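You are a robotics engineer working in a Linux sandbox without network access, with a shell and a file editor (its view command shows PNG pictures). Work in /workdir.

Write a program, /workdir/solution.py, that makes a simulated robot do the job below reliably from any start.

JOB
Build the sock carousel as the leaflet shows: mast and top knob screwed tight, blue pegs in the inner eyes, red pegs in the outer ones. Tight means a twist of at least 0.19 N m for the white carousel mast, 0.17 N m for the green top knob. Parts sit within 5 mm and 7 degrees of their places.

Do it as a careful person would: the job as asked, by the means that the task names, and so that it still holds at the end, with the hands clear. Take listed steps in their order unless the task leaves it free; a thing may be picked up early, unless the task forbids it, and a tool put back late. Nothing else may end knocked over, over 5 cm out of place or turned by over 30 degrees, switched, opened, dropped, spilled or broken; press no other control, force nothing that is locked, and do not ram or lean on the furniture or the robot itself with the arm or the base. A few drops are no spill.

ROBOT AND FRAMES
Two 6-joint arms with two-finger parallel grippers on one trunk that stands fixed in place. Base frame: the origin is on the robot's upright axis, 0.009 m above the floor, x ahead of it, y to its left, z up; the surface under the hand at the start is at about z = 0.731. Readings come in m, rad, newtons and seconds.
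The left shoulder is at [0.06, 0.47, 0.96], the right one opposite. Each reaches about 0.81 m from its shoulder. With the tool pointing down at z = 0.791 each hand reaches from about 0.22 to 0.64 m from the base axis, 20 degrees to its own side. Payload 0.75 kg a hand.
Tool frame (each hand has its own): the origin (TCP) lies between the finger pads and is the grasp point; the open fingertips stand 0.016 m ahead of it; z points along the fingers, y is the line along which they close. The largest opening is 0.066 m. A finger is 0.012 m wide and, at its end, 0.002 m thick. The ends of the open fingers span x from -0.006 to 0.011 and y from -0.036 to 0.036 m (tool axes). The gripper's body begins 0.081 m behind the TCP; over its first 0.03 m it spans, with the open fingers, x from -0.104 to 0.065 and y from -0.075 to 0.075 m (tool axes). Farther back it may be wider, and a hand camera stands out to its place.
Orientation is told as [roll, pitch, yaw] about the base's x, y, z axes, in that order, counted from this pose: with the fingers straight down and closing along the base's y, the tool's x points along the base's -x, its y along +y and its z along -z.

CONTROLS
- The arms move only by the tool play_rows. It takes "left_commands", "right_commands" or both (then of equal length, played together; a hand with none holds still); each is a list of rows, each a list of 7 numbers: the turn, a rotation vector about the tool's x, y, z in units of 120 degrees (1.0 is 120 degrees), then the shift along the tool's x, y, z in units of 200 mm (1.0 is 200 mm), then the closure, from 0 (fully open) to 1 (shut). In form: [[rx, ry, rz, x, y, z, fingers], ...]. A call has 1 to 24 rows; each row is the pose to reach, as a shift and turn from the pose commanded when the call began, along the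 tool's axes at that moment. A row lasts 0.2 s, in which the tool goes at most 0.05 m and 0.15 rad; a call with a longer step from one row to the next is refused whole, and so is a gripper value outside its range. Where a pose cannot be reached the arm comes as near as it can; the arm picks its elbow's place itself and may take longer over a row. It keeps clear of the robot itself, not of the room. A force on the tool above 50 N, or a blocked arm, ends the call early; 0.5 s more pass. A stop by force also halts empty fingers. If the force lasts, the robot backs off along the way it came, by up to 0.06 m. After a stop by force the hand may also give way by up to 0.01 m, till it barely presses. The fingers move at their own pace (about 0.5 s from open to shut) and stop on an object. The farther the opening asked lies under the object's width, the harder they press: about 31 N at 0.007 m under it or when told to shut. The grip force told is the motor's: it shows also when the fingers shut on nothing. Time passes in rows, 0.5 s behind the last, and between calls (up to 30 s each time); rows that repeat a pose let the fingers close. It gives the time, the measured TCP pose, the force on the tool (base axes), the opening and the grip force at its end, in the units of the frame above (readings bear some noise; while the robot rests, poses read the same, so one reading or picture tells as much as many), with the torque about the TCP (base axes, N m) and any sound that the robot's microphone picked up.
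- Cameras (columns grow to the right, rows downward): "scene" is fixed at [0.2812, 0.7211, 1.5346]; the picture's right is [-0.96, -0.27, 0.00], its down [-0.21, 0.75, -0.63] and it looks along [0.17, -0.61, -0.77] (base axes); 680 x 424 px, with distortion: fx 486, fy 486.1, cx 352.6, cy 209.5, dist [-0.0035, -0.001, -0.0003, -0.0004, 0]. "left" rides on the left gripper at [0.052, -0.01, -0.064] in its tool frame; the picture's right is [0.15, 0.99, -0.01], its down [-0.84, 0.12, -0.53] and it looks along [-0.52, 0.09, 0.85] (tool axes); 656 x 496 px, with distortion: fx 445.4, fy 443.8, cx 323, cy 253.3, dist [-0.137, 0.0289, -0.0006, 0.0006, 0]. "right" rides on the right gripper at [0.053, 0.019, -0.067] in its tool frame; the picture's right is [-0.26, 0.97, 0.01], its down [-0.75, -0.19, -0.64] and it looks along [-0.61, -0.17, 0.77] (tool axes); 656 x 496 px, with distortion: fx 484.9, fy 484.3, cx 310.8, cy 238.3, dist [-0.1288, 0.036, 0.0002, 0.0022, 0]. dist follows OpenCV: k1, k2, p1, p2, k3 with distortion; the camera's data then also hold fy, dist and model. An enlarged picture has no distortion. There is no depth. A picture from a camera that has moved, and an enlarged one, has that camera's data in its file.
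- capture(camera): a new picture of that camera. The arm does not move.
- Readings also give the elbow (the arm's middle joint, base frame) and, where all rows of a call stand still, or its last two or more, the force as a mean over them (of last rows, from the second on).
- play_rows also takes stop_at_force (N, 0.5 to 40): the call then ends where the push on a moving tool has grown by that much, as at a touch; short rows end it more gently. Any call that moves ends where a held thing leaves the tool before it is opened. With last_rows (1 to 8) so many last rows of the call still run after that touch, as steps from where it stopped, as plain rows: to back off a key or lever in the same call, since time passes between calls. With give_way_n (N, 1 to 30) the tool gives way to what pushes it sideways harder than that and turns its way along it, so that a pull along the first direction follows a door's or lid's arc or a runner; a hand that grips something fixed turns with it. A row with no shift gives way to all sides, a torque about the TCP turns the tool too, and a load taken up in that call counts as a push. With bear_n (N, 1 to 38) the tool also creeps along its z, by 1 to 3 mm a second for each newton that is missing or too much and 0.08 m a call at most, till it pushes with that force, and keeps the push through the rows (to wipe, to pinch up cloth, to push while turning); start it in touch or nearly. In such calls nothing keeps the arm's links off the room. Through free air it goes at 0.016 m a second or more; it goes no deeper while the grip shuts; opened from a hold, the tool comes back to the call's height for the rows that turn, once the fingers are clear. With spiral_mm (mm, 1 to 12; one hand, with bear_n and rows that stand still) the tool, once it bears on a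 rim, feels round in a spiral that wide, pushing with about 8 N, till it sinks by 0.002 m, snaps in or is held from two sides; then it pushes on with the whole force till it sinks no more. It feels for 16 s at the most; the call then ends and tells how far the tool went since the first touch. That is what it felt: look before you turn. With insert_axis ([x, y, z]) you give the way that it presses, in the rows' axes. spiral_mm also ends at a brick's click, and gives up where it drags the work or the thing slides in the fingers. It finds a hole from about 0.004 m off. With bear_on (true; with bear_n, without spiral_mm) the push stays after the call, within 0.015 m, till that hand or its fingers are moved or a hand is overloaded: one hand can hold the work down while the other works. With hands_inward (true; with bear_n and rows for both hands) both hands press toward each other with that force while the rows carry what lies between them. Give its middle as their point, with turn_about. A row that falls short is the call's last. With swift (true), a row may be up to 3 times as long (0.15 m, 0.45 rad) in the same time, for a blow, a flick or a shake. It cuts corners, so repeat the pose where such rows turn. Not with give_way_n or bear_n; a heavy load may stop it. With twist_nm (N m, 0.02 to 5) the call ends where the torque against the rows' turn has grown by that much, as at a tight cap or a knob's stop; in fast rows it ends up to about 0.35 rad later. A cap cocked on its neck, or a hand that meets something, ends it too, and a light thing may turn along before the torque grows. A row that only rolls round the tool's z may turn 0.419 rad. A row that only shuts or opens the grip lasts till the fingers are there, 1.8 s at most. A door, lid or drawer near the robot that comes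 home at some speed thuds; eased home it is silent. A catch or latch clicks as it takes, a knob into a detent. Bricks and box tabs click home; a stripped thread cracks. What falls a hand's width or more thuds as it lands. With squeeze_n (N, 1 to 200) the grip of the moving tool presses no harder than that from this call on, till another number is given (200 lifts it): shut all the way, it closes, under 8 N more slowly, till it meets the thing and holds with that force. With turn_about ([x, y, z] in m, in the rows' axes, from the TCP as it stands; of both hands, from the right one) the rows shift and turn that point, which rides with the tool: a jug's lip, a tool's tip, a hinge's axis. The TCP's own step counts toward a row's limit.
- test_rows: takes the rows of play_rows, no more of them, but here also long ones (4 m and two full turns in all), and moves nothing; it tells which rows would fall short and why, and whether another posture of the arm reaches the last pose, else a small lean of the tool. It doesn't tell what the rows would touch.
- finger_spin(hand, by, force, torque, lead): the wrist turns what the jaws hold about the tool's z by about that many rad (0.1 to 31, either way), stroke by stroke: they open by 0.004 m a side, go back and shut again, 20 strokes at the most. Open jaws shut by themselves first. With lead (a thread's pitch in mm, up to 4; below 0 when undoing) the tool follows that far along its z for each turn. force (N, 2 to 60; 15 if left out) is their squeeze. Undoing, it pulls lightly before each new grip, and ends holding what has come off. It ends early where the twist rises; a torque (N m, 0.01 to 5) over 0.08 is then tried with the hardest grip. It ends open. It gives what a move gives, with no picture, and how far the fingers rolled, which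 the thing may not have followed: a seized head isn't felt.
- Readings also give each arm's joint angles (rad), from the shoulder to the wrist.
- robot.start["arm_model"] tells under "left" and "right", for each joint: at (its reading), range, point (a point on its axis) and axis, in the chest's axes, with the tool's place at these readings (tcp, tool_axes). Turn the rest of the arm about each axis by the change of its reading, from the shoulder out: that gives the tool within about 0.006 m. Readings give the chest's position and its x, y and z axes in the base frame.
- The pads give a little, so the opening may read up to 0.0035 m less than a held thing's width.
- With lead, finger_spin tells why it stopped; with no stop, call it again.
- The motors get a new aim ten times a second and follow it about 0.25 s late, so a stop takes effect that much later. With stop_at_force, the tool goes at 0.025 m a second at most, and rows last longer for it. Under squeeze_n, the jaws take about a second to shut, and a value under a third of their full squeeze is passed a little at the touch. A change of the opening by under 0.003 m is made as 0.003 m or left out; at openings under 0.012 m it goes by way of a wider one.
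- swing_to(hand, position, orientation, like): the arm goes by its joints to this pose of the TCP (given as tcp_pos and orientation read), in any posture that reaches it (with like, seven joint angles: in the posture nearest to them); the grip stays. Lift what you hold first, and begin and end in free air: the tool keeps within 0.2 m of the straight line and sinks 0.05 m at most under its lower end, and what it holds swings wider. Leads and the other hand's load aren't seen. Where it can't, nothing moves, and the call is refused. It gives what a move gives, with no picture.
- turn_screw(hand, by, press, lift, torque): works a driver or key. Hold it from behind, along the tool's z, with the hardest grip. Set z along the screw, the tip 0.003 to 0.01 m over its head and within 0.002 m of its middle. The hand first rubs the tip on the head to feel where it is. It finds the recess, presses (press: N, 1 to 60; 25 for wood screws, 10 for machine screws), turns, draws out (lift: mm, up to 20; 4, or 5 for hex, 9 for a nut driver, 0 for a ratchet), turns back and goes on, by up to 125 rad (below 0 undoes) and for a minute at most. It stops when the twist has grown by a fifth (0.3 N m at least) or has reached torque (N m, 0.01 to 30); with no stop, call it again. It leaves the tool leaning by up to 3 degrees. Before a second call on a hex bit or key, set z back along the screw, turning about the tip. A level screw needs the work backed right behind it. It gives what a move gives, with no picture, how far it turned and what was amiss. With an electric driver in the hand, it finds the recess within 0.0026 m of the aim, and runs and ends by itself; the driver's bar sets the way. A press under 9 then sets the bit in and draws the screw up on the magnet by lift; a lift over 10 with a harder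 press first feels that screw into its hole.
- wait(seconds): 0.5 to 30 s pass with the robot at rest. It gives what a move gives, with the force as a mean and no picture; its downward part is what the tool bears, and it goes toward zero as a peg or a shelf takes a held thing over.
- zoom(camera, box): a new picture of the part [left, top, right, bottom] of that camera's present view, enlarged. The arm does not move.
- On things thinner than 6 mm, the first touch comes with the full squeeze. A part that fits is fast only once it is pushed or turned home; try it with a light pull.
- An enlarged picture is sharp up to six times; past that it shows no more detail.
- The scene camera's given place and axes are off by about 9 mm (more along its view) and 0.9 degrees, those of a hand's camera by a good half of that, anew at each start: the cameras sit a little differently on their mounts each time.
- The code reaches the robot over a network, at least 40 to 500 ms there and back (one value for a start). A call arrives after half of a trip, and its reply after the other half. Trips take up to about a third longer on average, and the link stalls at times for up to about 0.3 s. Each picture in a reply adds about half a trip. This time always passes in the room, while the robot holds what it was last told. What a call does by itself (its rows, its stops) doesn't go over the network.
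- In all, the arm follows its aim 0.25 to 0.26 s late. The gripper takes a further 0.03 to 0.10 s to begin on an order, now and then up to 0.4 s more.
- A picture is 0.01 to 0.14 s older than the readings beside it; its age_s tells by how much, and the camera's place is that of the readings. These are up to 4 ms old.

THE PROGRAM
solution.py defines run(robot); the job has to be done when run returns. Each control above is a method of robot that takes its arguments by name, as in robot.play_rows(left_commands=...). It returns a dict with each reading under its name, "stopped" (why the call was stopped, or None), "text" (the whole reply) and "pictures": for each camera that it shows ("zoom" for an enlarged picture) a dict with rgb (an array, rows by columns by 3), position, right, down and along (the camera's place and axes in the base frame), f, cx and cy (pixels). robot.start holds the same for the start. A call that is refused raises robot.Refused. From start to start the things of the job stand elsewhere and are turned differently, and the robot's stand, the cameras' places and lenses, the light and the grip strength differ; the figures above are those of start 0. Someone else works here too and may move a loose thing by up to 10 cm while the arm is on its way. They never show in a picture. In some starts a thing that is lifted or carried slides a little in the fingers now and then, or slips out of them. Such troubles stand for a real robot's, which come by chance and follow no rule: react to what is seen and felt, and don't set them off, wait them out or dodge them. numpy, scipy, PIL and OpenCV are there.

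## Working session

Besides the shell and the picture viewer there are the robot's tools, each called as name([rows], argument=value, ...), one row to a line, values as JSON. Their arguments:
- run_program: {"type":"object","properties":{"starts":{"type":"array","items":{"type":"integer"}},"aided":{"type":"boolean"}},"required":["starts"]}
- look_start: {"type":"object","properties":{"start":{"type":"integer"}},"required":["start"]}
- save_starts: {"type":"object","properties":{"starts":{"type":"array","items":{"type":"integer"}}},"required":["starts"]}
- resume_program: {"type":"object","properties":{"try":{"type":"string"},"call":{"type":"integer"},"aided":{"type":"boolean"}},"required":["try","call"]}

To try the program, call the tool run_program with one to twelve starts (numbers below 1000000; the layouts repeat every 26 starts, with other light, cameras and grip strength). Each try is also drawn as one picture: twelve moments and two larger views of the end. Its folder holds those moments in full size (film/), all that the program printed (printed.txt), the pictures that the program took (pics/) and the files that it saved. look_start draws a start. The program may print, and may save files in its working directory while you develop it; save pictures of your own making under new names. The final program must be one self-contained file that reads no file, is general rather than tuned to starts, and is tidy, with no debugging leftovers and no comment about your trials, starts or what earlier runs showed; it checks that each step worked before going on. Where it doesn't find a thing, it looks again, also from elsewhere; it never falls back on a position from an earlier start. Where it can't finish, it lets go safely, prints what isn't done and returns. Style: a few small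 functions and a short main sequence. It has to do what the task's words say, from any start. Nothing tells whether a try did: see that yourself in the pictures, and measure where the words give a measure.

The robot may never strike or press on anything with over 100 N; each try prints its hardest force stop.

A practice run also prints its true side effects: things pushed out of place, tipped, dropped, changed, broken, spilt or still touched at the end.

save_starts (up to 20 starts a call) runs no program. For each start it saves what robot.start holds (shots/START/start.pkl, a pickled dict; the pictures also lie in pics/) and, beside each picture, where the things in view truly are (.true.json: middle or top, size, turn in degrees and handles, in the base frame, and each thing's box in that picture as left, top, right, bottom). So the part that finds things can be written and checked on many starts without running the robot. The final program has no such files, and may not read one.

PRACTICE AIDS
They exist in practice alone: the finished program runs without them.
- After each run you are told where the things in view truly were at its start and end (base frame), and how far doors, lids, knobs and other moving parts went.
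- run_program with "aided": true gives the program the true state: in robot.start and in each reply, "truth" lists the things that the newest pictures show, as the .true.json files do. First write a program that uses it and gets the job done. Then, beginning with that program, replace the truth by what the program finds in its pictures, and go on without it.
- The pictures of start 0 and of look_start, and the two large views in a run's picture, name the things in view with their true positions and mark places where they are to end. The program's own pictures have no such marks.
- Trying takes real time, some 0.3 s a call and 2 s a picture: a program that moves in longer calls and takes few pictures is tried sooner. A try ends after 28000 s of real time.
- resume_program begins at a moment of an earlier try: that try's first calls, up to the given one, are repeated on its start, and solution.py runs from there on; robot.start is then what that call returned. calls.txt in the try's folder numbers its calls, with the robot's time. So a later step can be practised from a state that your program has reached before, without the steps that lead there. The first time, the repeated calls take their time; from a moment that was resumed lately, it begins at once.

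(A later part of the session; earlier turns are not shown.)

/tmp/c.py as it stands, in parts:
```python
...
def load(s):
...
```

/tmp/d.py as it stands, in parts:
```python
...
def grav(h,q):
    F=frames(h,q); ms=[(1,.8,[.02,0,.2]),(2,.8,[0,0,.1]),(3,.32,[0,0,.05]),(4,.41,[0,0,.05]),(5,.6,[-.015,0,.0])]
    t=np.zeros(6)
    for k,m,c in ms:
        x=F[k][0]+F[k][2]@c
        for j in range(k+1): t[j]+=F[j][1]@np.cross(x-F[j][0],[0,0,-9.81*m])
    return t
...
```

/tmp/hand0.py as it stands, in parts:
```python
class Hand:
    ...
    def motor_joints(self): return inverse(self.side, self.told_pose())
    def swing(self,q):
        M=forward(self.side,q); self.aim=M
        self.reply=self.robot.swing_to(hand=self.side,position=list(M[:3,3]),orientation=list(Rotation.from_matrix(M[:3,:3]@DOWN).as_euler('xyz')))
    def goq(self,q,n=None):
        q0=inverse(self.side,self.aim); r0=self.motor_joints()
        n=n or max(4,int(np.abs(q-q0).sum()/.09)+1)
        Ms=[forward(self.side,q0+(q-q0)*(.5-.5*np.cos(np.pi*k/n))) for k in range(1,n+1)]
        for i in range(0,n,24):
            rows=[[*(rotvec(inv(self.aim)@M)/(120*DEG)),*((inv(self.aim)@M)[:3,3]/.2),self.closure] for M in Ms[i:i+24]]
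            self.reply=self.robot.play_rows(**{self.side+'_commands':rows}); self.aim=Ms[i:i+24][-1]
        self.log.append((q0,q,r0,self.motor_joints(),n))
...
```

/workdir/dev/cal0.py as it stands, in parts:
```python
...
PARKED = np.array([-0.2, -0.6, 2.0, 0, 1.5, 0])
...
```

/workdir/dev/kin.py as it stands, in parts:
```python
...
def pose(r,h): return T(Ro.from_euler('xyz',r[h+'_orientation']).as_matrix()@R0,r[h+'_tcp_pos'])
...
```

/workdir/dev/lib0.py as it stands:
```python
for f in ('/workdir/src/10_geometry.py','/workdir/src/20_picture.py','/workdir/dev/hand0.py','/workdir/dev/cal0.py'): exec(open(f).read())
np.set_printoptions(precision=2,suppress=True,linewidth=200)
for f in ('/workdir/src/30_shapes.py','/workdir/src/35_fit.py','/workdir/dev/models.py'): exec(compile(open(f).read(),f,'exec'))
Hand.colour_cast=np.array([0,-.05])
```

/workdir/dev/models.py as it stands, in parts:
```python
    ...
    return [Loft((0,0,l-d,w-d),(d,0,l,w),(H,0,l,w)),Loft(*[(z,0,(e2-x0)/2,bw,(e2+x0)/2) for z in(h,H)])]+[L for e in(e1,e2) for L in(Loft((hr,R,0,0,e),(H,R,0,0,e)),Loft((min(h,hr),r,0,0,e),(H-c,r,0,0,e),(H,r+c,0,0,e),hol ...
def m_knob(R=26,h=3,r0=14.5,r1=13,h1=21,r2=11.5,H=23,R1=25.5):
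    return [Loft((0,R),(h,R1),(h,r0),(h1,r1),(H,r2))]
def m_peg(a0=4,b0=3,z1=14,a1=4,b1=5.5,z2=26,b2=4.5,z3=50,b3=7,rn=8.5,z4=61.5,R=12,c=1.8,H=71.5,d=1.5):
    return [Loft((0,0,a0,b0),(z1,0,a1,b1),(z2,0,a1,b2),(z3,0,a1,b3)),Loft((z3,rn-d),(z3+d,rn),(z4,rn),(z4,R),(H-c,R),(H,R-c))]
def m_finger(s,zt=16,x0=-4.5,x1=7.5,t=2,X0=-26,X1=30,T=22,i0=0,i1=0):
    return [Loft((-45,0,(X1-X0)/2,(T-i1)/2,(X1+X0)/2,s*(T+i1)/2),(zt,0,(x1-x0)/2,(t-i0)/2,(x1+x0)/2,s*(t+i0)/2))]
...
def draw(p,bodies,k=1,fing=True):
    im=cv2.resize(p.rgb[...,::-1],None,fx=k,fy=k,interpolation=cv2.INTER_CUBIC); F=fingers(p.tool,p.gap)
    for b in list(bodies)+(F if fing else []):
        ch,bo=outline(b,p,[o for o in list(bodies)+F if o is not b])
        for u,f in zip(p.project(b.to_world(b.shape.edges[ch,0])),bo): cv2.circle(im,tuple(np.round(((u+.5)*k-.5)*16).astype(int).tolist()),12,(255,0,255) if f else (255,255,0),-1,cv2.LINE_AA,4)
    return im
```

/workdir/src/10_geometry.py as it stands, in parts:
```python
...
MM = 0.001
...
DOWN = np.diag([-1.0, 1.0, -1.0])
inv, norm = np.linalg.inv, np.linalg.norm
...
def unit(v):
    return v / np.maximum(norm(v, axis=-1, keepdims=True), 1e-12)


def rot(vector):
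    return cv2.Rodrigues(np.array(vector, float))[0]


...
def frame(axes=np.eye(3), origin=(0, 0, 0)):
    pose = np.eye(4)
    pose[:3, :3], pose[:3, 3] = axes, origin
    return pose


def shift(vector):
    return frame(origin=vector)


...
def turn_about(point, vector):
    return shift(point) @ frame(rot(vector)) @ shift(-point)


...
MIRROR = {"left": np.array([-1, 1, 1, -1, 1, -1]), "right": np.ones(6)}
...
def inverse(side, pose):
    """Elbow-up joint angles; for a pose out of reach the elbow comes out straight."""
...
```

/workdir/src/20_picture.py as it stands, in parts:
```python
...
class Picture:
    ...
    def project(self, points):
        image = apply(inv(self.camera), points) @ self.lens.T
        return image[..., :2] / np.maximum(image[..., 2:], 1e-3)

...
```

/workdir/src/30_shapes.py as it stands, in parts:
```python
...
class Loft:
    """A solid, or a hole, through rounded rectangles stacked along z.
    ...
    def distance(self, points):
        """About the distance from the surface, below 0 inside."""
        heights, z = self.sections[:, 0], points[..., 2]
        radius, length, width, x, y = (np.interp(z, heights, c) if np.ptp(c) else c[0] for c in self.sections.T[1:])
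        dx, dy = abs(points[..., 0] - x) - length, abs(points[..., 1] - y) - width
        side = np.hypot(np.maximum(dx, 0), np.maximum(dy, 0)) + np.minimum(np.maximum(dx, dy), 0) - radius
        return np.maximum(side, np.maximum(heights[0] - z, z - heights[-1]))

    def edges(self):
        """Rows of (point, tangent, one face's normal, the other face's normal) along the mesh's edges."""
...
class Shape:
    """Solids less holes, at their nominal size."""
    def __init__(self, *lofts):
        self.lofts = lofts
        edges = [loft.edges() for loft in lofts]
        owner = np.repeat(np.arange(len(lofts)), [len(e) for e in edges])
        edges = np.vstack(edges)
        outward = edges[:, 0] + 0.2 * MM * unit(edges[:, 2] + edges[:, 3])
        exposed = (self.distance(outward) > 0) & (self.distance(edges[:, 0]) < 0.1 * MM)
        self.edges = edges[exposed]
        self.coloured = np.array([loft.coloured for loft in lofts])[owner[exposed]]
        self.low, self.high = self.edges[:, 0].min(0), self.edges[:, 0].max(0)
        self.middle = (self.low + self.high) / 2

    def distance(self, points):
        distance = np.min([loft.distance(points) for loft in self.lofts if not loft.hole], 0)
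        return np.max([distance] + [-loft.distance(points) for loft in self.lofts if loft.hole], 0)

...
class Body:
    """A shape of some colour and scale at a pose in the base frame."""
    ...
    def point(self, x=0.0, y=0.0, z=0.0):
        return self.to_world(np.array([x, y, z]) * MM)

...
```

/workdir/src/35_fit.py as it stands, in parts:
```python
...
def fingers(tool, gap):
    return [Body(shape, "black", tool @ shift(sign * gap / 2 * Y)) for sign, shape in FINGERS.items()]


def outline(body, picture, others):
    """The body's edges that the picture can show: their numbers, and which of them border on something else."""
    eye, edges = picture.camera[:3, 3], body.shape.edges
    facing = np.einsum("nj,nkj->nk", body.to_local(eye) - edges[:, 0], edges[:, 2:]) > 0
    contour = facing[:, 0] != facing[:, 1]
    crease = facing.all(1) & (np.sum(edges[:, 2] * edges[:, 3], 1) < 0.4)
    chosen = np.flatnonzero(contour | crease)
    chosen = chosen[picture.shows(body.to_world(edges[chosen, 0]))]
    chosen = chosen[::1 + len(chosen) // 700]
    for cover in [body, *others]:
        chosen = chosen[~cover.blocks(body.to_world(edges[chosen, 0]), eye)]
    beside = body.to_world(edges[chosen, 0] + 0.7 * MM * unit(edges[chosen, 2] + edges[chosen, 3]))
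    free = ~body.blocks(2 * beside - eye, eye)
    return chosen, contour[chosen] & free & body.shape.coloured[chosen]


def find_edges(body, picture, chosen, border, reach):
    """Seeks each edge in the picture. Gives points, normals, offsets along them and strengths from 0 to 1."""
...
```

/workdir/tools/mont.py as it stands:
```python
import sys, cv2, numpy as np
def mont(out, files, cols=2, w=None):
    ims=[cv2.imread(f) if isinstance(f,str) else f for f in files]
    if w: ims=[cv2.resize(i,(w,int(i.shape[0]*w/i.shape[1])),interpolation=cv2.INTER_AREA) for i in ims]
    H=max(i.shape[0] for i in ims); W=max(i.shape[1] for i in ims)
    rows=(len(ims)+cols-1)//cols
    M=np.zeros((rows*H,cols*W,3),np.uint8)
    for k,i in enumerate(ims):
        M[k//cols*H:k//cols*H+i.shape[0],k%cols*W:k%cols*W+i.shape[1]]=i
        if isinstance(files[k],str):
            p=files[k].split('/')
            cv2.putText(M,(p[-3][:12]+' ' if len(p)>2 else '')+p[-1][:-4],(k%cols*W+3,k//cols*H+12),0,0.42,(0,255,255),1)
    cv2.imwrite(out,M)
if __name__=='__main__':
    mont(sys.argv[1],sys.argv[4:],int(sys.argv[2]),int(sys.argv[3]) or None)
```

View /workdir/view/a.png

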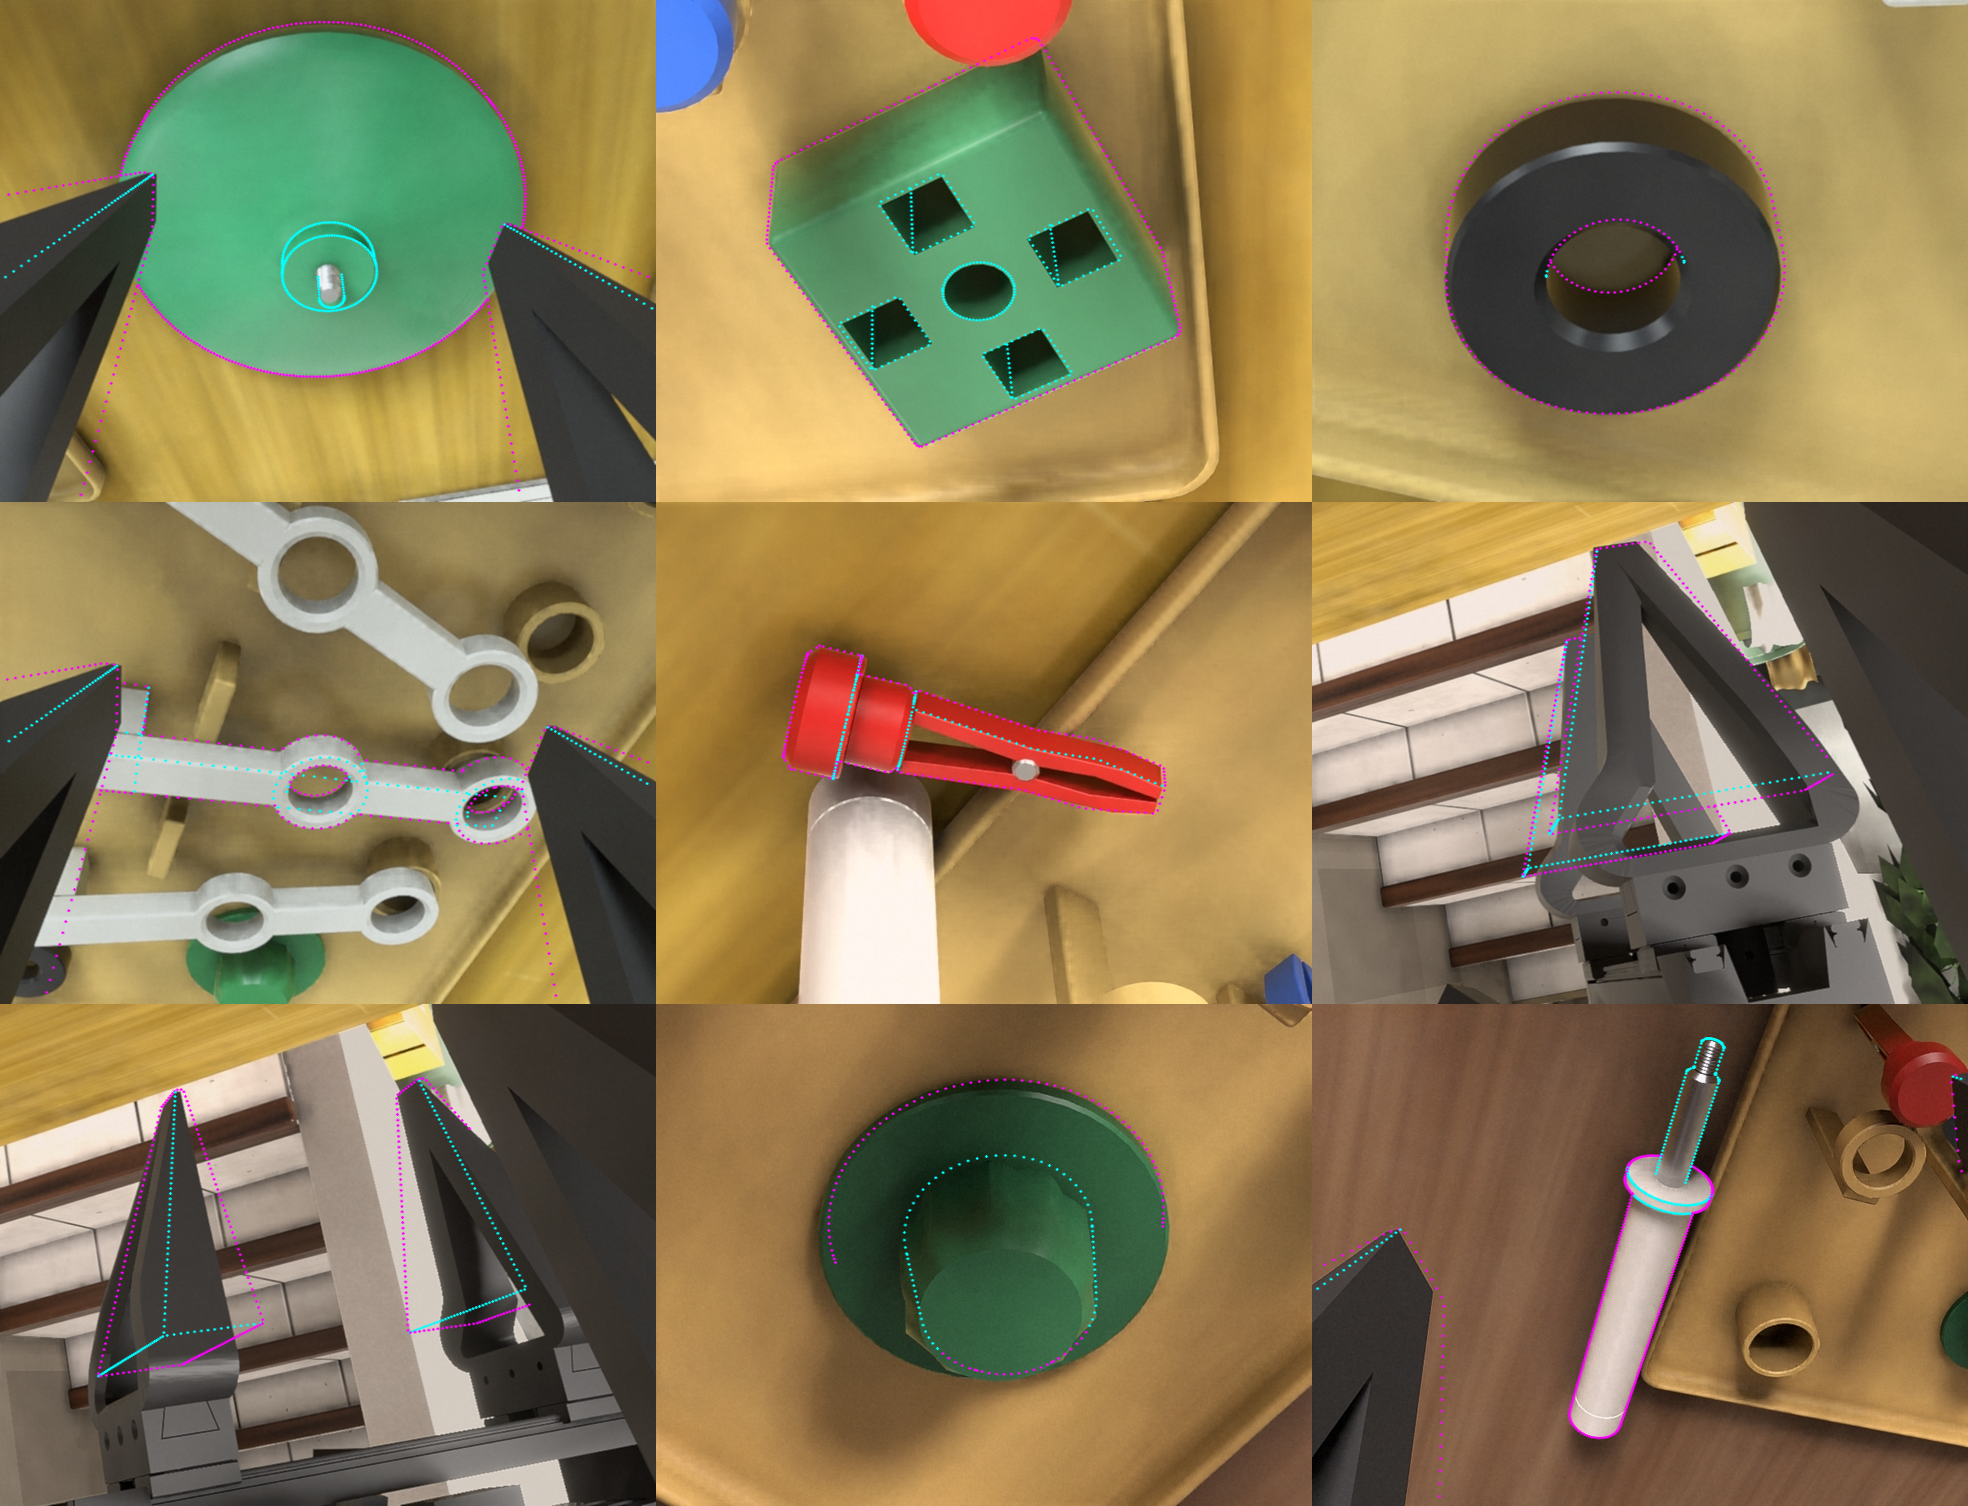

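```bash
cd /workdir; python3 - <<'EOF'
import re
f='src/30_shapes.py'; s=open(f).read()
s=s.replace("return np.maximum(side, np.maximum(heights[0] - z, z - heights[-1]))","return np.maximum(side, np.maximum(heights[0] - z, z - heights[-1]) - self.hole * MM)")
s=s.replace("""        outward = edges[:, 0] + 0.2 * MM * unit(edges[:, 2] + edges[:, 3])
        exposed = (self.distance(outward) > 0) & (self.distance(edges[:, 0]) < 0.1 * MM)
""","""        outward = 0.2 * MM * unit(edges[:, 2] + edges[:, 3])
        exposed = (self.distance(edges[:, 0] + outward) > 0) & (self.distance(edges[:, 0] - outward) < 0)
""")
s=s.replace("return np.max([distance] + [-loft.distance(points) for loft in self.lofts if loft.hole], 0)","return np.max([distance] + [-loft.distance(points) for loft in self.lofts if loft.hole], 0)")
open(f,'w').write(s)
f='src/35_fit.py'; s=open(f).read()
s=s.replace("1) < 0.4)","1) < 0.82)")
open(f,'w').write(s)
f='dev/models.py'; s=open(f).read()
s=s.replace("X0=-26,X1=30,T=22,i0=0,i1=0","X0=-22,X1=28,T=26,i0=0,i1=8")
s=s.replace("def m_knob(R=26,h=3,r0=14.5,r1=13,h1=21,r2=11.5,H=23,R1=25.5):\n    return [Loft((0,R),(h,R1),(h,r0),(h1,r1),(H,r2))]","def m_knob(R=26.5,h=3,r0=14,r1=13.5,h1=20,r2=11,H=23,c=.8):\n    return [Loft((0,R),(h-c,R),(h,R-c),(h,r0),(h1,r1),(H,r2))]")
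open(f,'w').write(s)
EOF
cat > dev/dims.py <<'EOF'
import sys,pickle,time,inspect; sys.path[:0]=['/workdir/dev','/workdir/tools']
from lib0 import *
from mont import mont
from scipy.spatial import cKDTree
def key(e): return np.c_[e[:,0],e[:,2]*.01,e[:,3]*.01]
def dims(fn,groups,fixed=(),its=7,pose_sig=.02,view_sig=.0004,reach0=1.5,scale_sig=.003,ign=()):
    "groups: lists of (Body, picture, maker); each group shares a pose correction, each view has a small own shift"
    D={k:float(v.default) for k,v in inspect.signature(fn).parameters.items() if v.default is not inspect._empty}; K=[k for k in D if k not in fixed]; n=len(K)
    for it,reach in enumerate(np.geomspace(reach0,.3,its)*MM):
        cache={}
        def shp(a,k):
            if (a,k) not in cache:
                S=Shape(*fn(*a,**{**D,**({k:D[k]+.02} if k else {})})); cache[a,k]=(S,cKDTree(key(S.edges)))
            return cache[a,k]
        N=n+sum(7+3*len({id(v[1]) for v in g}) for g in groups); A=[];B=[];W=[]; pr=[1/1.]*n; o=n; upd=[]
        for g in groups:
            pr+=[1/pose_sig]*3+[1/.005]*3+[1/scale_sig]; go=o; o+=7; c0=g[0][0].middle; col={}
            for b,p,a in g:
                if id(p) not in col: col[id(p)]=o; o+=3; pr+=[1/view_sig]*3
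                b.shape=shp(a,None)[0]; upd.append((b,go,col[id(p)],c0))
                ch,bo=outline(b,p,[v[0] for v in g if v[1] is p and v[0] is not b]+([] if a and norm(b.pose[:3,3]-p.tool[:3,3])<.04 else fingers(p.tool,p.gap-3*MM)))
                if a: k=bo&(b.shape.edges[ch,0,2]>-.03); ch,bo=ch[k],bo[k]
                if not len(ch): continue
                P,Nn,off,st,px=find_edges(b,p,ch,bo,reach); e=b.shape.edges[ch]; J=np.zeros((len(P),N))
                for i,k in enumerate(K):
                    S,tree=shp(a,k); d=S.edges[tree.query(key(e))[1],0]-e[:,0]; v=np.sum(d@b.pose[:3,:3].T*Nn,1)*b.scale/.02; J[:,i]=np.where(abs(v)<.003,v,0)
                J[:,go:go+7]=np.c_[np.cross(P-c0,Nn),Nn,np.sum((P-b.pose[:3,3])*Nn,1)]; J[:,col[id(p)]:col[id(p)]+3]=Nn
                A.append(J);B.append(off);W.append(st)
        A=np.vstack(A);B=np.concatenate(B);W=np.concatenate(W); x=np.zeros(N); ns=.6*reach
        for _ in range(5):
            w=(W/ns/(1+((B-A@x)/ns)**2/2))**2; x=np.linalg.solve(A.T*w@A+np.diag(np.square(pr)),A.T@(w*B))
        for i,k in enumerate(K): D[k]+=float(np.clip(x[i],-1.5,1.5)); D[k]=max(D[k],.3) if k in'cd' else D[k]
        for b,go,vo,c0 in upd: b.pose=shift(x[go+3:go+6]+x[vo:vo+3])@turn_about(c0,x[go:go+3])@b.pose; b.scale*=1+x[go+6]
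    print(fn.__name__,','.join('%s=%.2f'%kv for kv in D.items()),'med %.3f'%(np.median(abs(B-A@x)[W>.2])*1000),'scales',np.round([g[0][0].scale*100 for g in groups],1))
    return D
if __name__=='__main__':
    F=pickle.load(open('/tmp/fits.pkl','rb')); SC={12:1.0,10:1.052,2:1.003,7:1.081}; ims=[]
    for k,fn,col,fx in (('foot',m_foot,'green',['R']),('hub',m_hub,'green',['a']),('collar',m_collar,'black',['R']),('knob',m_knob,'green',[]),('white carousel arm',m_arm,'white',['H']),('red swivel',m_peg,'red',[]),('mast',m_mast,'white',['H'])):
        G=[[(Body(None,col,F[s,k][0].copy(),SC[s]),p,()) for p in F[s,k][1]] for s in SC if (s,k) in F]
        dims(fn,G,fx); b,p,_=G[min(1,len(G)-1)][0]; ims.append(draw(p,[b]))
    G=[]
    for s in SC:
        H,pics,close,fing,tr=pickle.load(open(f'runs/006_start{s}/log.pkl','rb'))
        G.append([(b,p,(sg,)) for p,M,gap in fing[::2] for sg,b in zip((1,-1),fingers(M,gap))])
        print([round(g,4) for p,M,g in fing[:4:2]],end=' '); dims(m_finger,G[-1:],['zt'],reach0=3,view_sig=.0002,scale_sig=1e-5)
    ims.append(draw(G[1][4][1],[G[1][4][0],G[1][5][0]],fing=False))
    mont('view/a.png',ims[:2]+ims[3:5]+ims[6:],3)
EOF
time python3 dev/dims.py
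```

```text
Traceback (most recent call last):
  File "/workdir/dev/dims.py", line 40, in <module>
    dims(fn,G,fx); b,p,_=G[min(1,len(G)-1)][0]; ims.append(draw(p,[b]))
    ~~~~^^^^^^^^^
  File "/workdir/dev/dims.py", line 17, in dims
    pr+=[1/pose_sig]*3+[1/.005]*3+[1/scale_sig]; go=o; o+=7; c0=g[0][0].middle; col={}
                                                                ^^^^^^^^^^^^^^
  File "/workdir/src/30_shapes.py", line 93, in middle
    return self.to_world(self.shape.middle)
                         ^^^^^^^^^^^^^^^^^
AttributeError: 'NoneType' object has no attribute 'middle'

real	0m0.503s
user	0m0.633s
sys	0m0.072s
```

View /workdir/view/a.png

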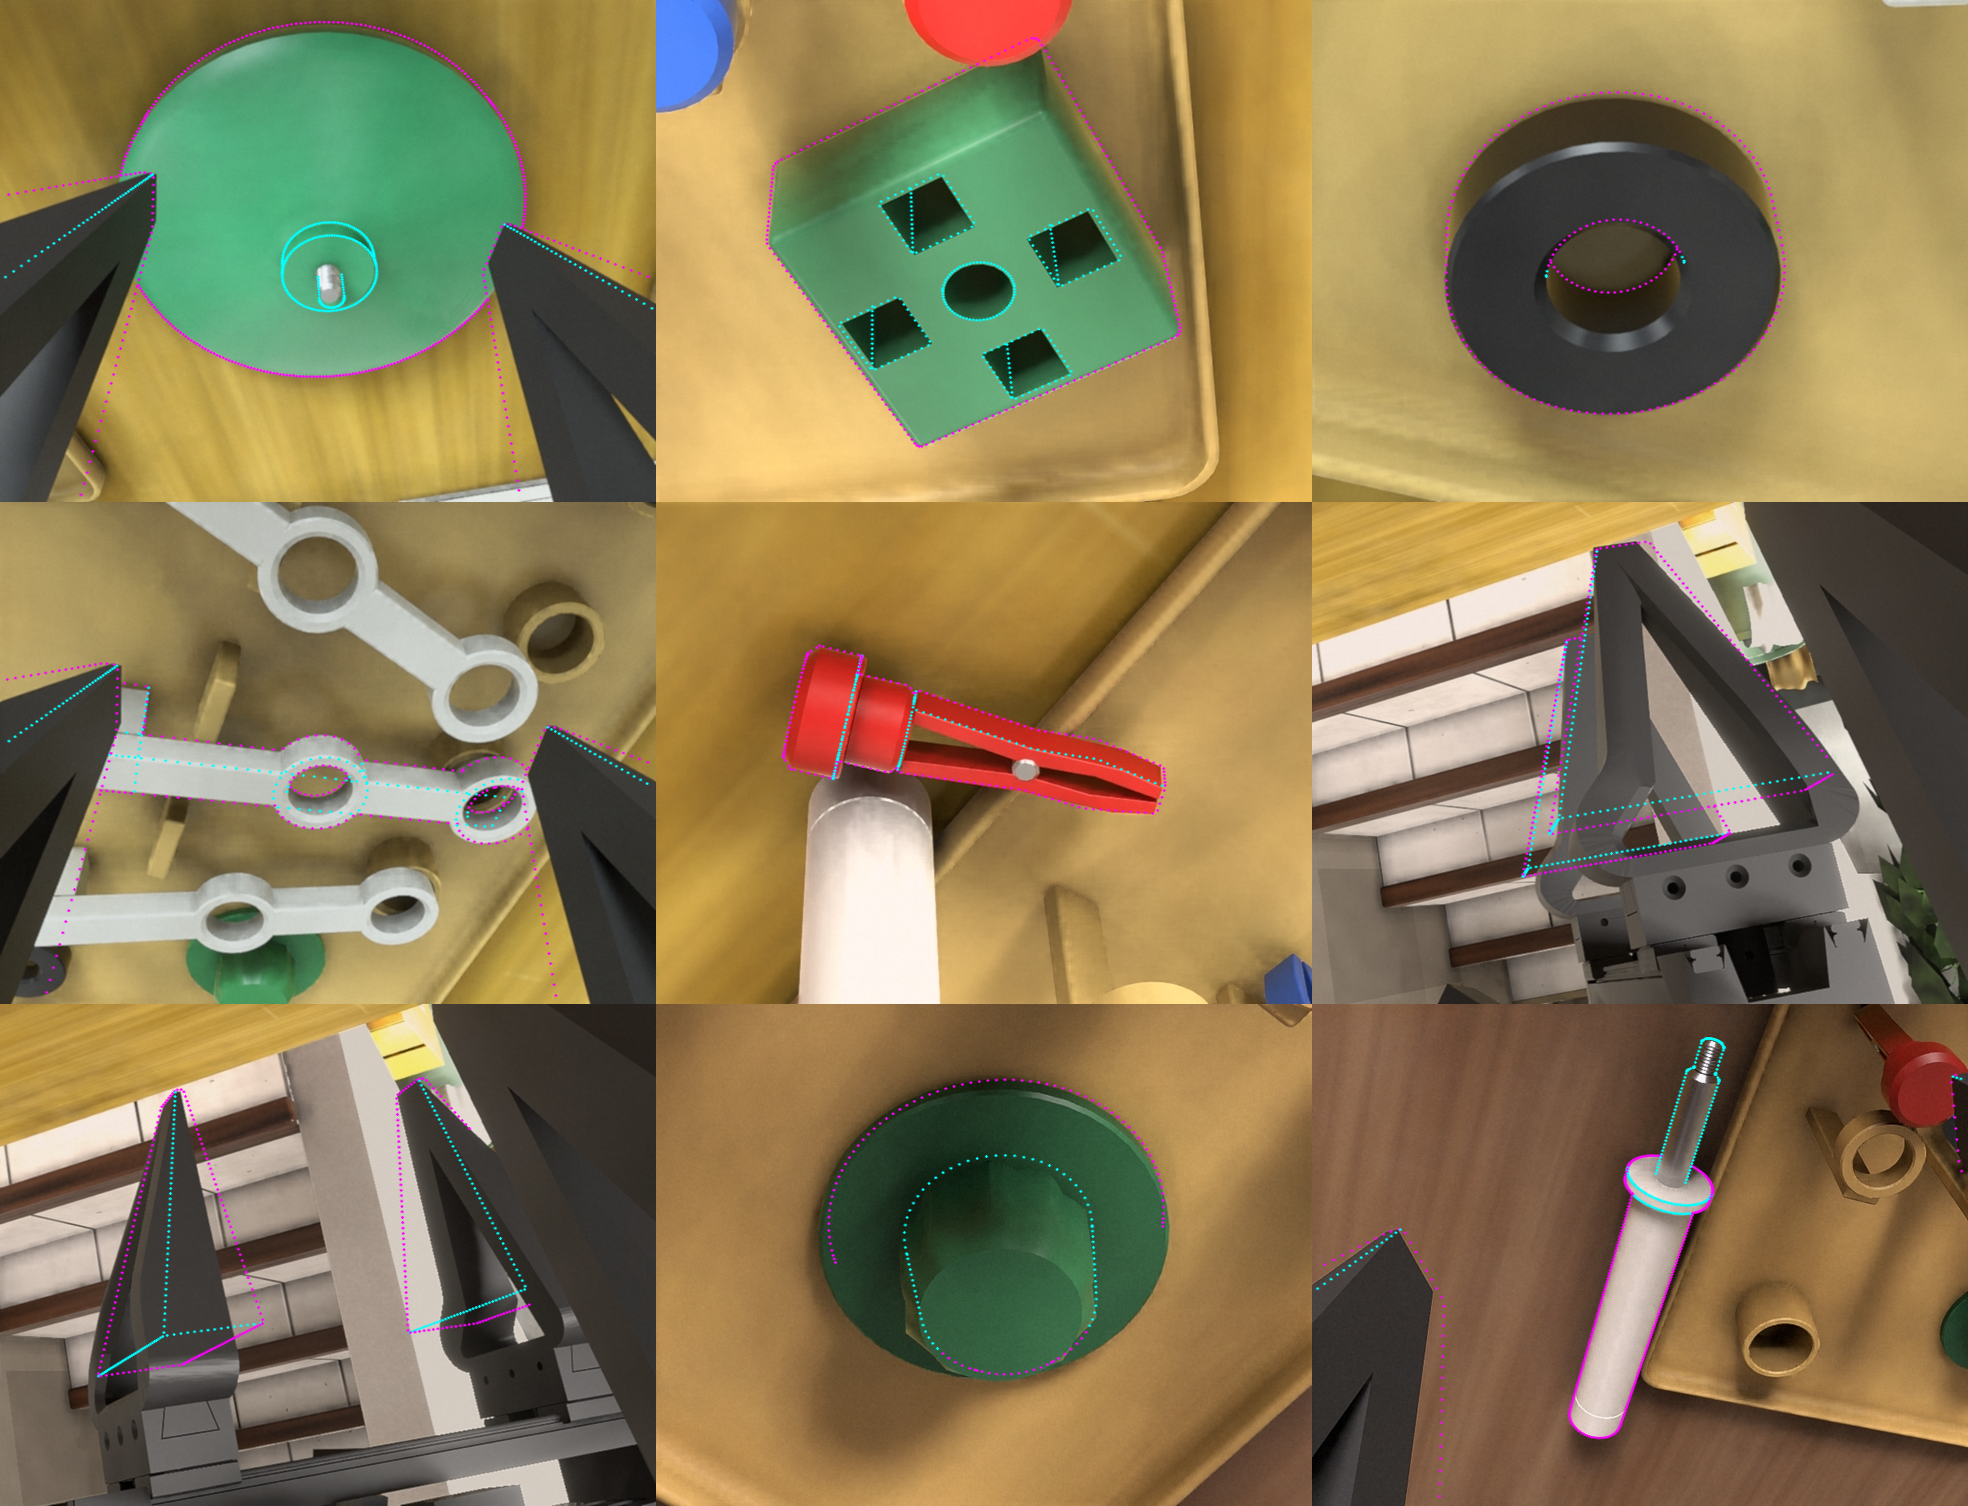

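```bash
cd /workdir; sed -i 's/c0=g\[0\]\[0\].middle/c0=g[0][0].point()/' dev/dims.py
time python3 dev/dims.py
```

```text
m_foot R=75.00,h0=10.04,R1=68.59,h1=15.49,rb=16.00,h2=26.15,h3=32.03,rs=2.94,h4=44.23,c=0.30 med 0.049 scales [100.  104.4 100.3 108.2]
m_hub a=29.00,H=27.91,c=1.90,r=6.39,o=19.57,l=6.24,w=6.25 med 0.046 scales [ 99.6 104.8  99.9 107.7]
m_collar R=16.00,H=7.90,c=0.30,r=6.41,d=0.65 med 0.043 scales [ 99.8 104.5 100.  107.7]
m_knob R=26.97,h=2.82,r0=14.90,r1=14.24,h1=19.66,r2=12.01,H=22.57,c=0.30 med 0.043 scales [108.1]
m_arm l=6.03,w=5.97,h=25.14,H=34.00,x0=-5.93,bw=5.95,e1=55.35,e2=108.25,R=13.50,r=9.07,c=0.97,d=3.40,hr=25.09 med 0.066 scales [100.1 104.7 100.1 108.1]
m_peg a0=4.13,b0=2.94,z1=7.88,a1=4.13,b1=4.72,z2=25.63,b2=4.73,z3=48.93,b3=6.95,rn=8.46,z4=60.18,R=11.78,c=2.00,H=71.00,d=2.03 med 0.047 scales [ 99.8 105.  100.3 108.3]
m_mast r=12.70,h0=131.62,rf=17.15,h1=135.69,rs=6.06,h2=180.22,h3=182.22,rt=4.04,c=0.30,H=193.00 med 0.075 scales [ 99.3 104.3  99.9 107.3]
[0.066, 0.026] m_finger zt=16.00,x0=-1.32,x1=8.52,t=1.31,X0=-24.59,X1=20.49,T=28.62,i0=-0.16,i1=6.52 med 0.037 scales [100.]
[0.066, 0.026] m_finger zt=16.00,x0=-1.39,x1=8.52,t=1.29,X0=-24.37,X1=20.49,T=28.65,i0=-0.15,i1=6.45 med 0.044 scales [100.]
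[0.066, 0.026] m_finger zt=16.00,x0=-1.47,x1=8.44,t=1.32,X0=-24.46,X1=20.35,T=28.75,i0=-0.18,i1=6.43 med 0.039 scales [100.]
[0.0661, 0.0259] m_finger zt=16.00,x0=-1.33,x1=8.57,t=1.48,X0=-24.53,X1=20.53,T=28.79,i0=-0.07,i1=6.54 med 0.048 scales [100.]
real	0m13.574s
user	0m21.011s
sys	0m0.263s
```

```bash
cd /workdir; python3 - <<'EOF'
import re
f='dev/models.py'; s=open(f).read()
for n,a in dict(foot='R=75,h0=10,R1=68.6,h1=15.5,rb=16,h2=26,h3=32,rs=4,h4=46,c=.8',hub='a=29,H=28,c=1.8,r=6.4,o=19.6,l=6.25,w=6.25',collar='R=16,H=9,c=.8,r=6.4,d=1.2',knob='R=27,h=3,r0=14.9,r1=14.2,h1=20,r2=12,H=23,c=.7',arm='l=6,w=6,h=25,H=34,x0=-6,bw=6,e1=55.4,e2=108.4,R=13.5,r=9.05,c=1.3,d=.8,hr=25',peg='a0=4.1,b0=2.9,z1=8,a1=4.1,b1=4.7,z2=25.6,b2=4.7,z3=49,b3=6.95,rn=8.5,z4=60,R=11.8,c=2,H=71,d=2',mast='r=12.65,h0=132,rf=17,h1=136,rs=6,h2=180,h3=182,rt=4,c=.8,H=193',finger='s,zt=16,x0=-1.4,x1=8.5,t=1.35,X0=-24.5,X1=20.5,T=28.7,i0=-.15,i1=6.5').items():
    s=re.sub(r'def m_%s\(.*\):'%n,'def m_%s(%s):'%(n,a),s)
open(f,'w').write(s)
f='dev/dims.py'; s=open(f).read()
s=s.replace("dims(fn,G,fx); b,p,_=G[min(1,len(G)-1)][0]; ims.append(draw(p,[b]))","""dims(fn,G,fx,reach0=1.)
        for gi,vi,pt,r in dict(foot=[(1,0,(0,0,36),.022)],collar=[(1,0,(0,0,4),.02)],knob=[(0,0,(0,0,10),.032)],mast=[(0,0,(0,0,180),.02),(3,0,(0,0,5),.02)]).get(k,[(0,1,(0,0,15),.025),(0,3,(0,0,15),.025),(2,2,(55,0,30),.02)] if 'arm' in k else []):
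            b,p,_=G[gi][vi]; u=p.project(b.point(*pt)); w=r*p.lens[0,0]/norm(b.point(*pt)-p.camera[:3,3]); kk=200/w
            ims.append(cv2.getRectSubPix(draw(p,[b],kk),(400,400),tuple((u*kk).tolist())))""")
s=s[:s.index("    G=[]\n")]+"    mont('view/a.png',ims,4)\n"
open(f,'w').write(s)
EOF
python3 /tmp/a.py >/dev/null; python3 dev/dims.py
```

```text
m_foot R=75.00,h0=10.03,R1=67.83,h1=16.05,rb=16.00,h2=26.14,h3=32.02,rs=2.93,h4=44.22,c=0.30 med 0.049 scales [100.  104.4 100.3 108.2]
m_hub a=29.00,H=27.91,c=1.90,r=6.39,o=19.57,l=6.24,w=6.25 med 0.046 scales [ 99.6 104.8  99.9 107.7]
m_collar R=16.00,H=9.05,c=0.60,r=6.39,d=1.21 med 0.031 scales [ 99.9 104.5 100.1 107.9]
m_knob R=26.98,h=2.83,r0=14.80,r1=14.48,h1=19.37,r2=12.02,H=22.59,c=0.30 med 0.044 scales [108.1]
m_arm l=6.03,w=5.97,h=25.12,H=34.00,x0=-5.92,bw=5.94,e1=55.32,e2=108.20,R=13.49,r=9.07,c=0.97,d=3.41,hr=25.09 med 0.065 scales [100.2 104.7 100.1 108.2]
m_peg a0=4.15,b0=2.93,z1=7.87,a1=4.15,b1=4.71,z2=25.75,b2=4.74,z3=48.91,b3=6.95,rn=8.45,z4=60.18,R=11.78,c=2.00,H=70.98,d=2.02 med 0.042 scales [ 99.8 105.  100.4 108.4]
m_mast r=12.70,h0=131.61,rf=17.15,h1=135.68,rs=6.06,h2=180.22,h3=182.22,rt=4.04,c=0.30,H=193.00 med 0.074 scales [ 99.3 104.3  99.9 107.3]
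```

View /workdir/view/a.png

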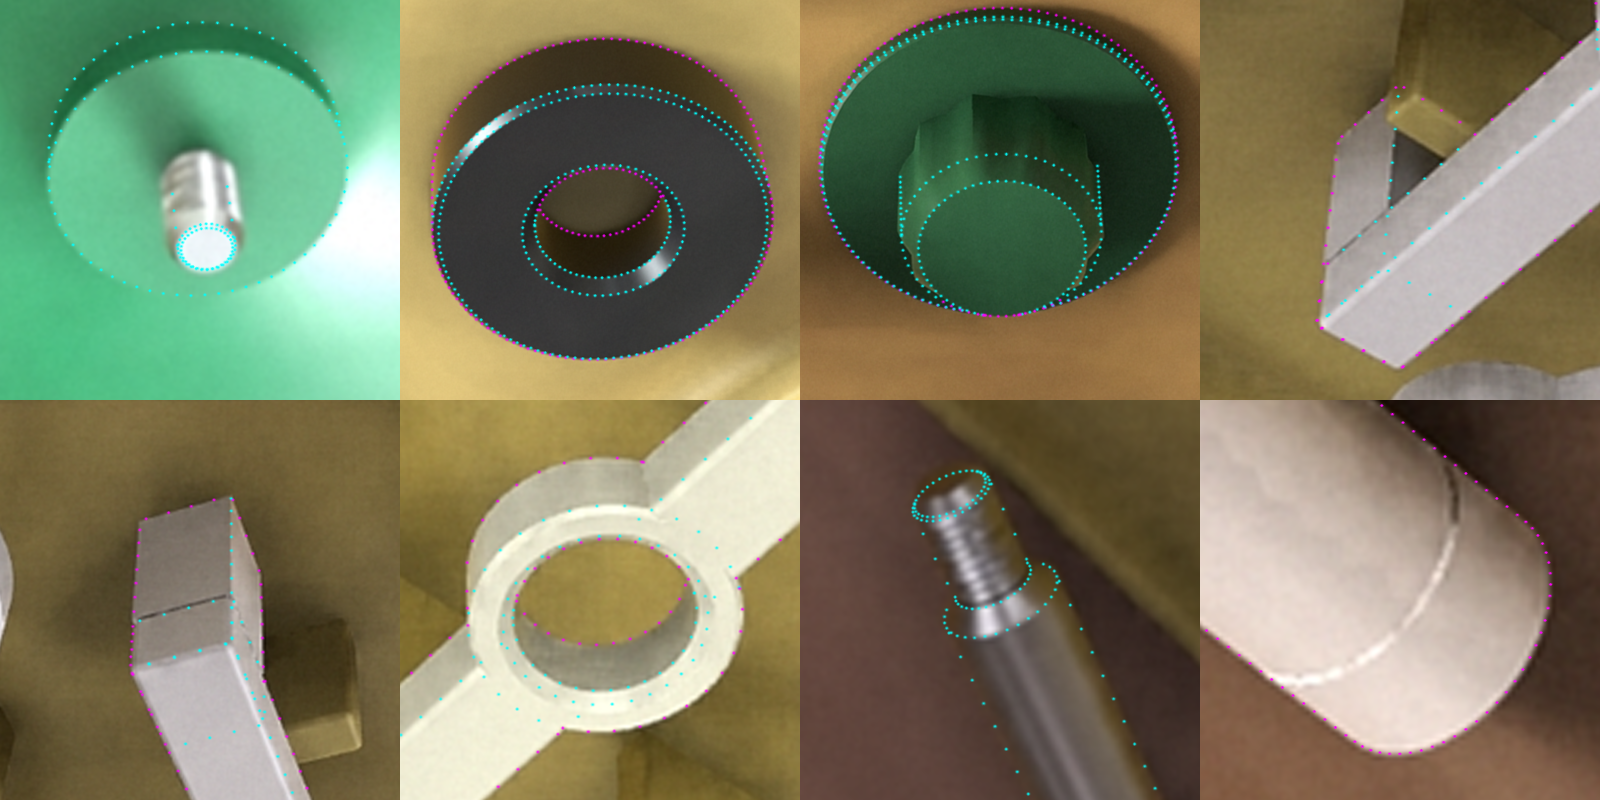

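```bash
cd /workdir; cat > src/32_parts.py <<'EOF'
SOCKET, INNER_EYE, OUTER_EYE = 19.6, 55.4, 108.4
FOOT = Shape(Loft((0, 75), (10, 75), (16, 67.9), (26.1, 16), (32, 16)),
             Loft((32, 4), (43, 4), (44, 3), coloured=False))
MAST = Shape(Loft((0, 12.2), (0.4, 12.6), (131, 12.6), (131, 17), (135, 17)),
             Loft((135, 6), (179, 6), (181, 4), (191, 4), (192, 3), coloured=False))
COLLAR = Shape(Loft((0, 15.4), (0.6, 16), (8.4, 16), (9, 15.4)),
               Loft((0, 7.6), (1.2, 6.4), (7.8, 6.4), (9, 7.6), hole=True))
HUB = Shape(Loft(*[(z, r, 27.1, 27.1) for z, r in ((0, 0), (0.6, 1.3), (1.9, 1.9), (26.1, 1.9), (27.4, 1.3), (28, 0))]),
            Loft((0, 6.4), (28, 6.4), hole=True),
            *[Loft(*[(z, 0, 6.25, 6.25, *(SOCKET * way[:2])) for z in (4, 28)], hole=True) for way in (X, Y, -X, -Y)])
ARM = Shape(Loft((0, 0, 6, 6), (22, 0, 6, 6)),
            Loft(*[(z, 0, 52, 5.95, 46.05) for z in (22, 31)]),
            *[Loft((22, 13.5, 0, 0, x), (31, 13.5, 0, 0, x)) for x in (INNER_EYE, OUTER_EYE)],
            *[Loft((22, 9.05, 0, 0, x), (29.7, 9.05, 0, 0, x), (31, 10.4, 0, 0, x), hole=True)
              for x in (INNER_EYE, OUTER_EYE)])
KNOB = Shape(Loft((0, 27), (2.4, 27), (3, 26.4), (3, 14.7), (19.6, 14.5), (22.7, 12)))
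PEG = Shape(Loft((0, 0, 4.1, 2.9), (8, 0, 4.1, 4.7), (25.7, 0, 4.1, 4.7), (49, 0, 4.1, 6.95)),
            Loft((49, 6.5), (51, 8.45), (60.1, 8.45), (60.1, 11.8), (69, 11.8), (71, 9.8)))
FINGERS = {sign: Shape(Loft((-45, 0, 22.5, 11.1, -2, sign * 17.6), (16, 0, 4.95, 0.75, 3.55, sign * 0.6)))
           for sign in (1, -1)}


EOF
cat > /tmp/b.py <<'EOF'
import sys,pickle,time; sys.path[:0]=['/workdir/dev','/workdir/tools','/tmp']
from d import grav
from lib0 import *
rows={j:[] for j in range(6)}
for s in (12,10,2,7):
    H=pickle.load(open(f'runs/006_start{s}/log.pkl','rb'))[0]
    for h in H:
        small=0
        for l in h.log:
            if l is None: small=1; continue
            q0,q,r0,r,n=l; g=grav(h.side,r); d=r-r0
            for j in range(6):
                if abs(d[j])>.004: rows[j].append([g[j],-np.sign(d[j]),-np.sign(d[j])*abs(g[j]),1,r[j]-q[j],small*n,s,abs(d[j])/n])
for j in range(6):
    A=np.array(rows[j])
    for m in (0,3,8):
        R=A[A[:,5]==m]; x=np.linalg.lstsq(R[:,:3],R[:,4],rcond=1e-6)[0]; e=R[:,4]-R[:,:3]@x
        print(j,m,len(R),x*1000,'sd %.2f'%(e.std()*1000),'by start',np.array([(e*R[:,1])[R[:,6]==s].mean() for s in (12,10,2,7)])*1000)
A=np.array(rows[1]); A=A[A[:,5]==0]
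for sg in (-1,1):
    R=A[A[:,1]==sg]; R=R[np.argsort(R[:,0])][::9]; print(np.round(R[:,0],1)); print(np.round(R[:,4]*1000))
EOF
python3 /tmp/b.py
```

```text
0 0 232 [0.  2.6 0. ] sd 2.32 by start [ 0.11 -0.03  0.6  -0.55]
0 3 85 [0.   2.53 0.  ] sd 2.04 by start [-0.21 -0.43  0.94 -0.29]
0 8 82 [0.   2.52 0.  ] sd 2.16 by start [-0.07  0.23  1.   -1.18]
1 0 229 [2.22 5.92 0.83] sd 2.96 by start [-0.15  0.28  0.15 -0.3 ]
1 3 67 [2.1  1.91 1.38] sd 2.90 by start [-0.45 -0.13  0.79 -0.17]
1 8 79 [2.25 5.3  0.98] sd 3.53 by start [-1.65  0.87  0.15  0.71]
2 0 227 [ 1.46 14.58 -1.73] sd 4.35 by start [ 0.57  0.06  0.7  -1.09]
2 3 94 [ 1.79 -6.39  3.34] sd 4.44 by start [-0.   -0.37  0.74 -0.38]
2 8 96 [  1.38 -11.52   4.31] sd 5.81 by start [-2.03  1.85  0.72 -0.53]
3 0 159 [9.98 1.18 1.01] sd 2.95 by start [ 0.38 -0.68  0.24  0.07]
3 3 87 [-3.6   1.83 25.27] sd 2.09 by start [-0.07 -0.2   0.42 -0.13]
3 8 76 [9.89 2.51 0.66] sd 2.55 by start [ 0.39 -0.71  0.71 -0.45]
4 0 233 [7.05 1.47 5.  ] sd 3.52 by start [-0.11  0.01 -0.06  0.15]
4 3 95 [ -0.67   6.56 -35.31] sd 3.71 by start [-0.13 -0.34  0.55 -0.06]
4 8 94 [ 3.52  2.94 13.35] sd 4.62 by start [-0.85 -0.11  0.18  0.78]
5 0 265 [ 46.27   4.22 -18.49] sd 3.69 by start [ 0.02  0.46 -0.54 -0.05]
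5 3 88 [ 45.62   1.51 338.68] sd 3.07 by start [-0.13 -0.43 -0.47  1.08]
5 8 86 [  11.61    3.47 -160.07] sd 3.42 by start [ 0.11 -0.38  0.56 -0.37]
[ 2.7  4.7  5.2  5.5  6.6  7.2  7.4  7.5  8.3  8.8  8.9  9.9 10.9 11.1]
[ 1.  4.  6.  4.  3.  3. -1.  4.  5.  2. 12.  8.  7. 10.]
[-0.   1.6  1.6  1.6  1.6  2.5  3.5  4.1  4.8  4.9  6.4  7.6]
[ 4. 11. 12. 14. 16. 15. 17. 20. 18. 21. 28. 29.]
```

```bash
cd /workdir; cat > solution.py <<'EOF'
import sys,pickle,time; sys.path.insert(0,'/workdir/dev')
from lib0 import *
def run(robot):
    l=Hand(robot,'left'); l.swing(PARKED*MIRROR['left'])
    h=Hand(robot,'right'); q=inverse('right',frame(rot(.9*Z)@DOWN,[.36,-.08,1.0])); h.swing(q)
    np.set_printoptions(precision=1); out=open('out.txt','w')
    for j,st,n in ((0,.001,24),(1,.002,26),(2,.002,26),(4,.001,30),(5,.001,30)):
        o=[]; q0=q.copy()
        for k in range(n):
            q=q.copy(); q[j]+=st; h.goq(q,1); o.append(h.motor_joints()[j]-q0[j])
        print(j,'%.4f'%q0[j],np.array(o)*1000,file=out); o=[]
        for k in range(n):
            q=q.copy(); q[j]-=st; h.goq(q,1); o.append(h.motor_joints()[j]-q0[j])
        print('   back',np.array(o)*1000,file=out)
    out.close()
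EOF
```

```text
(no output)
```

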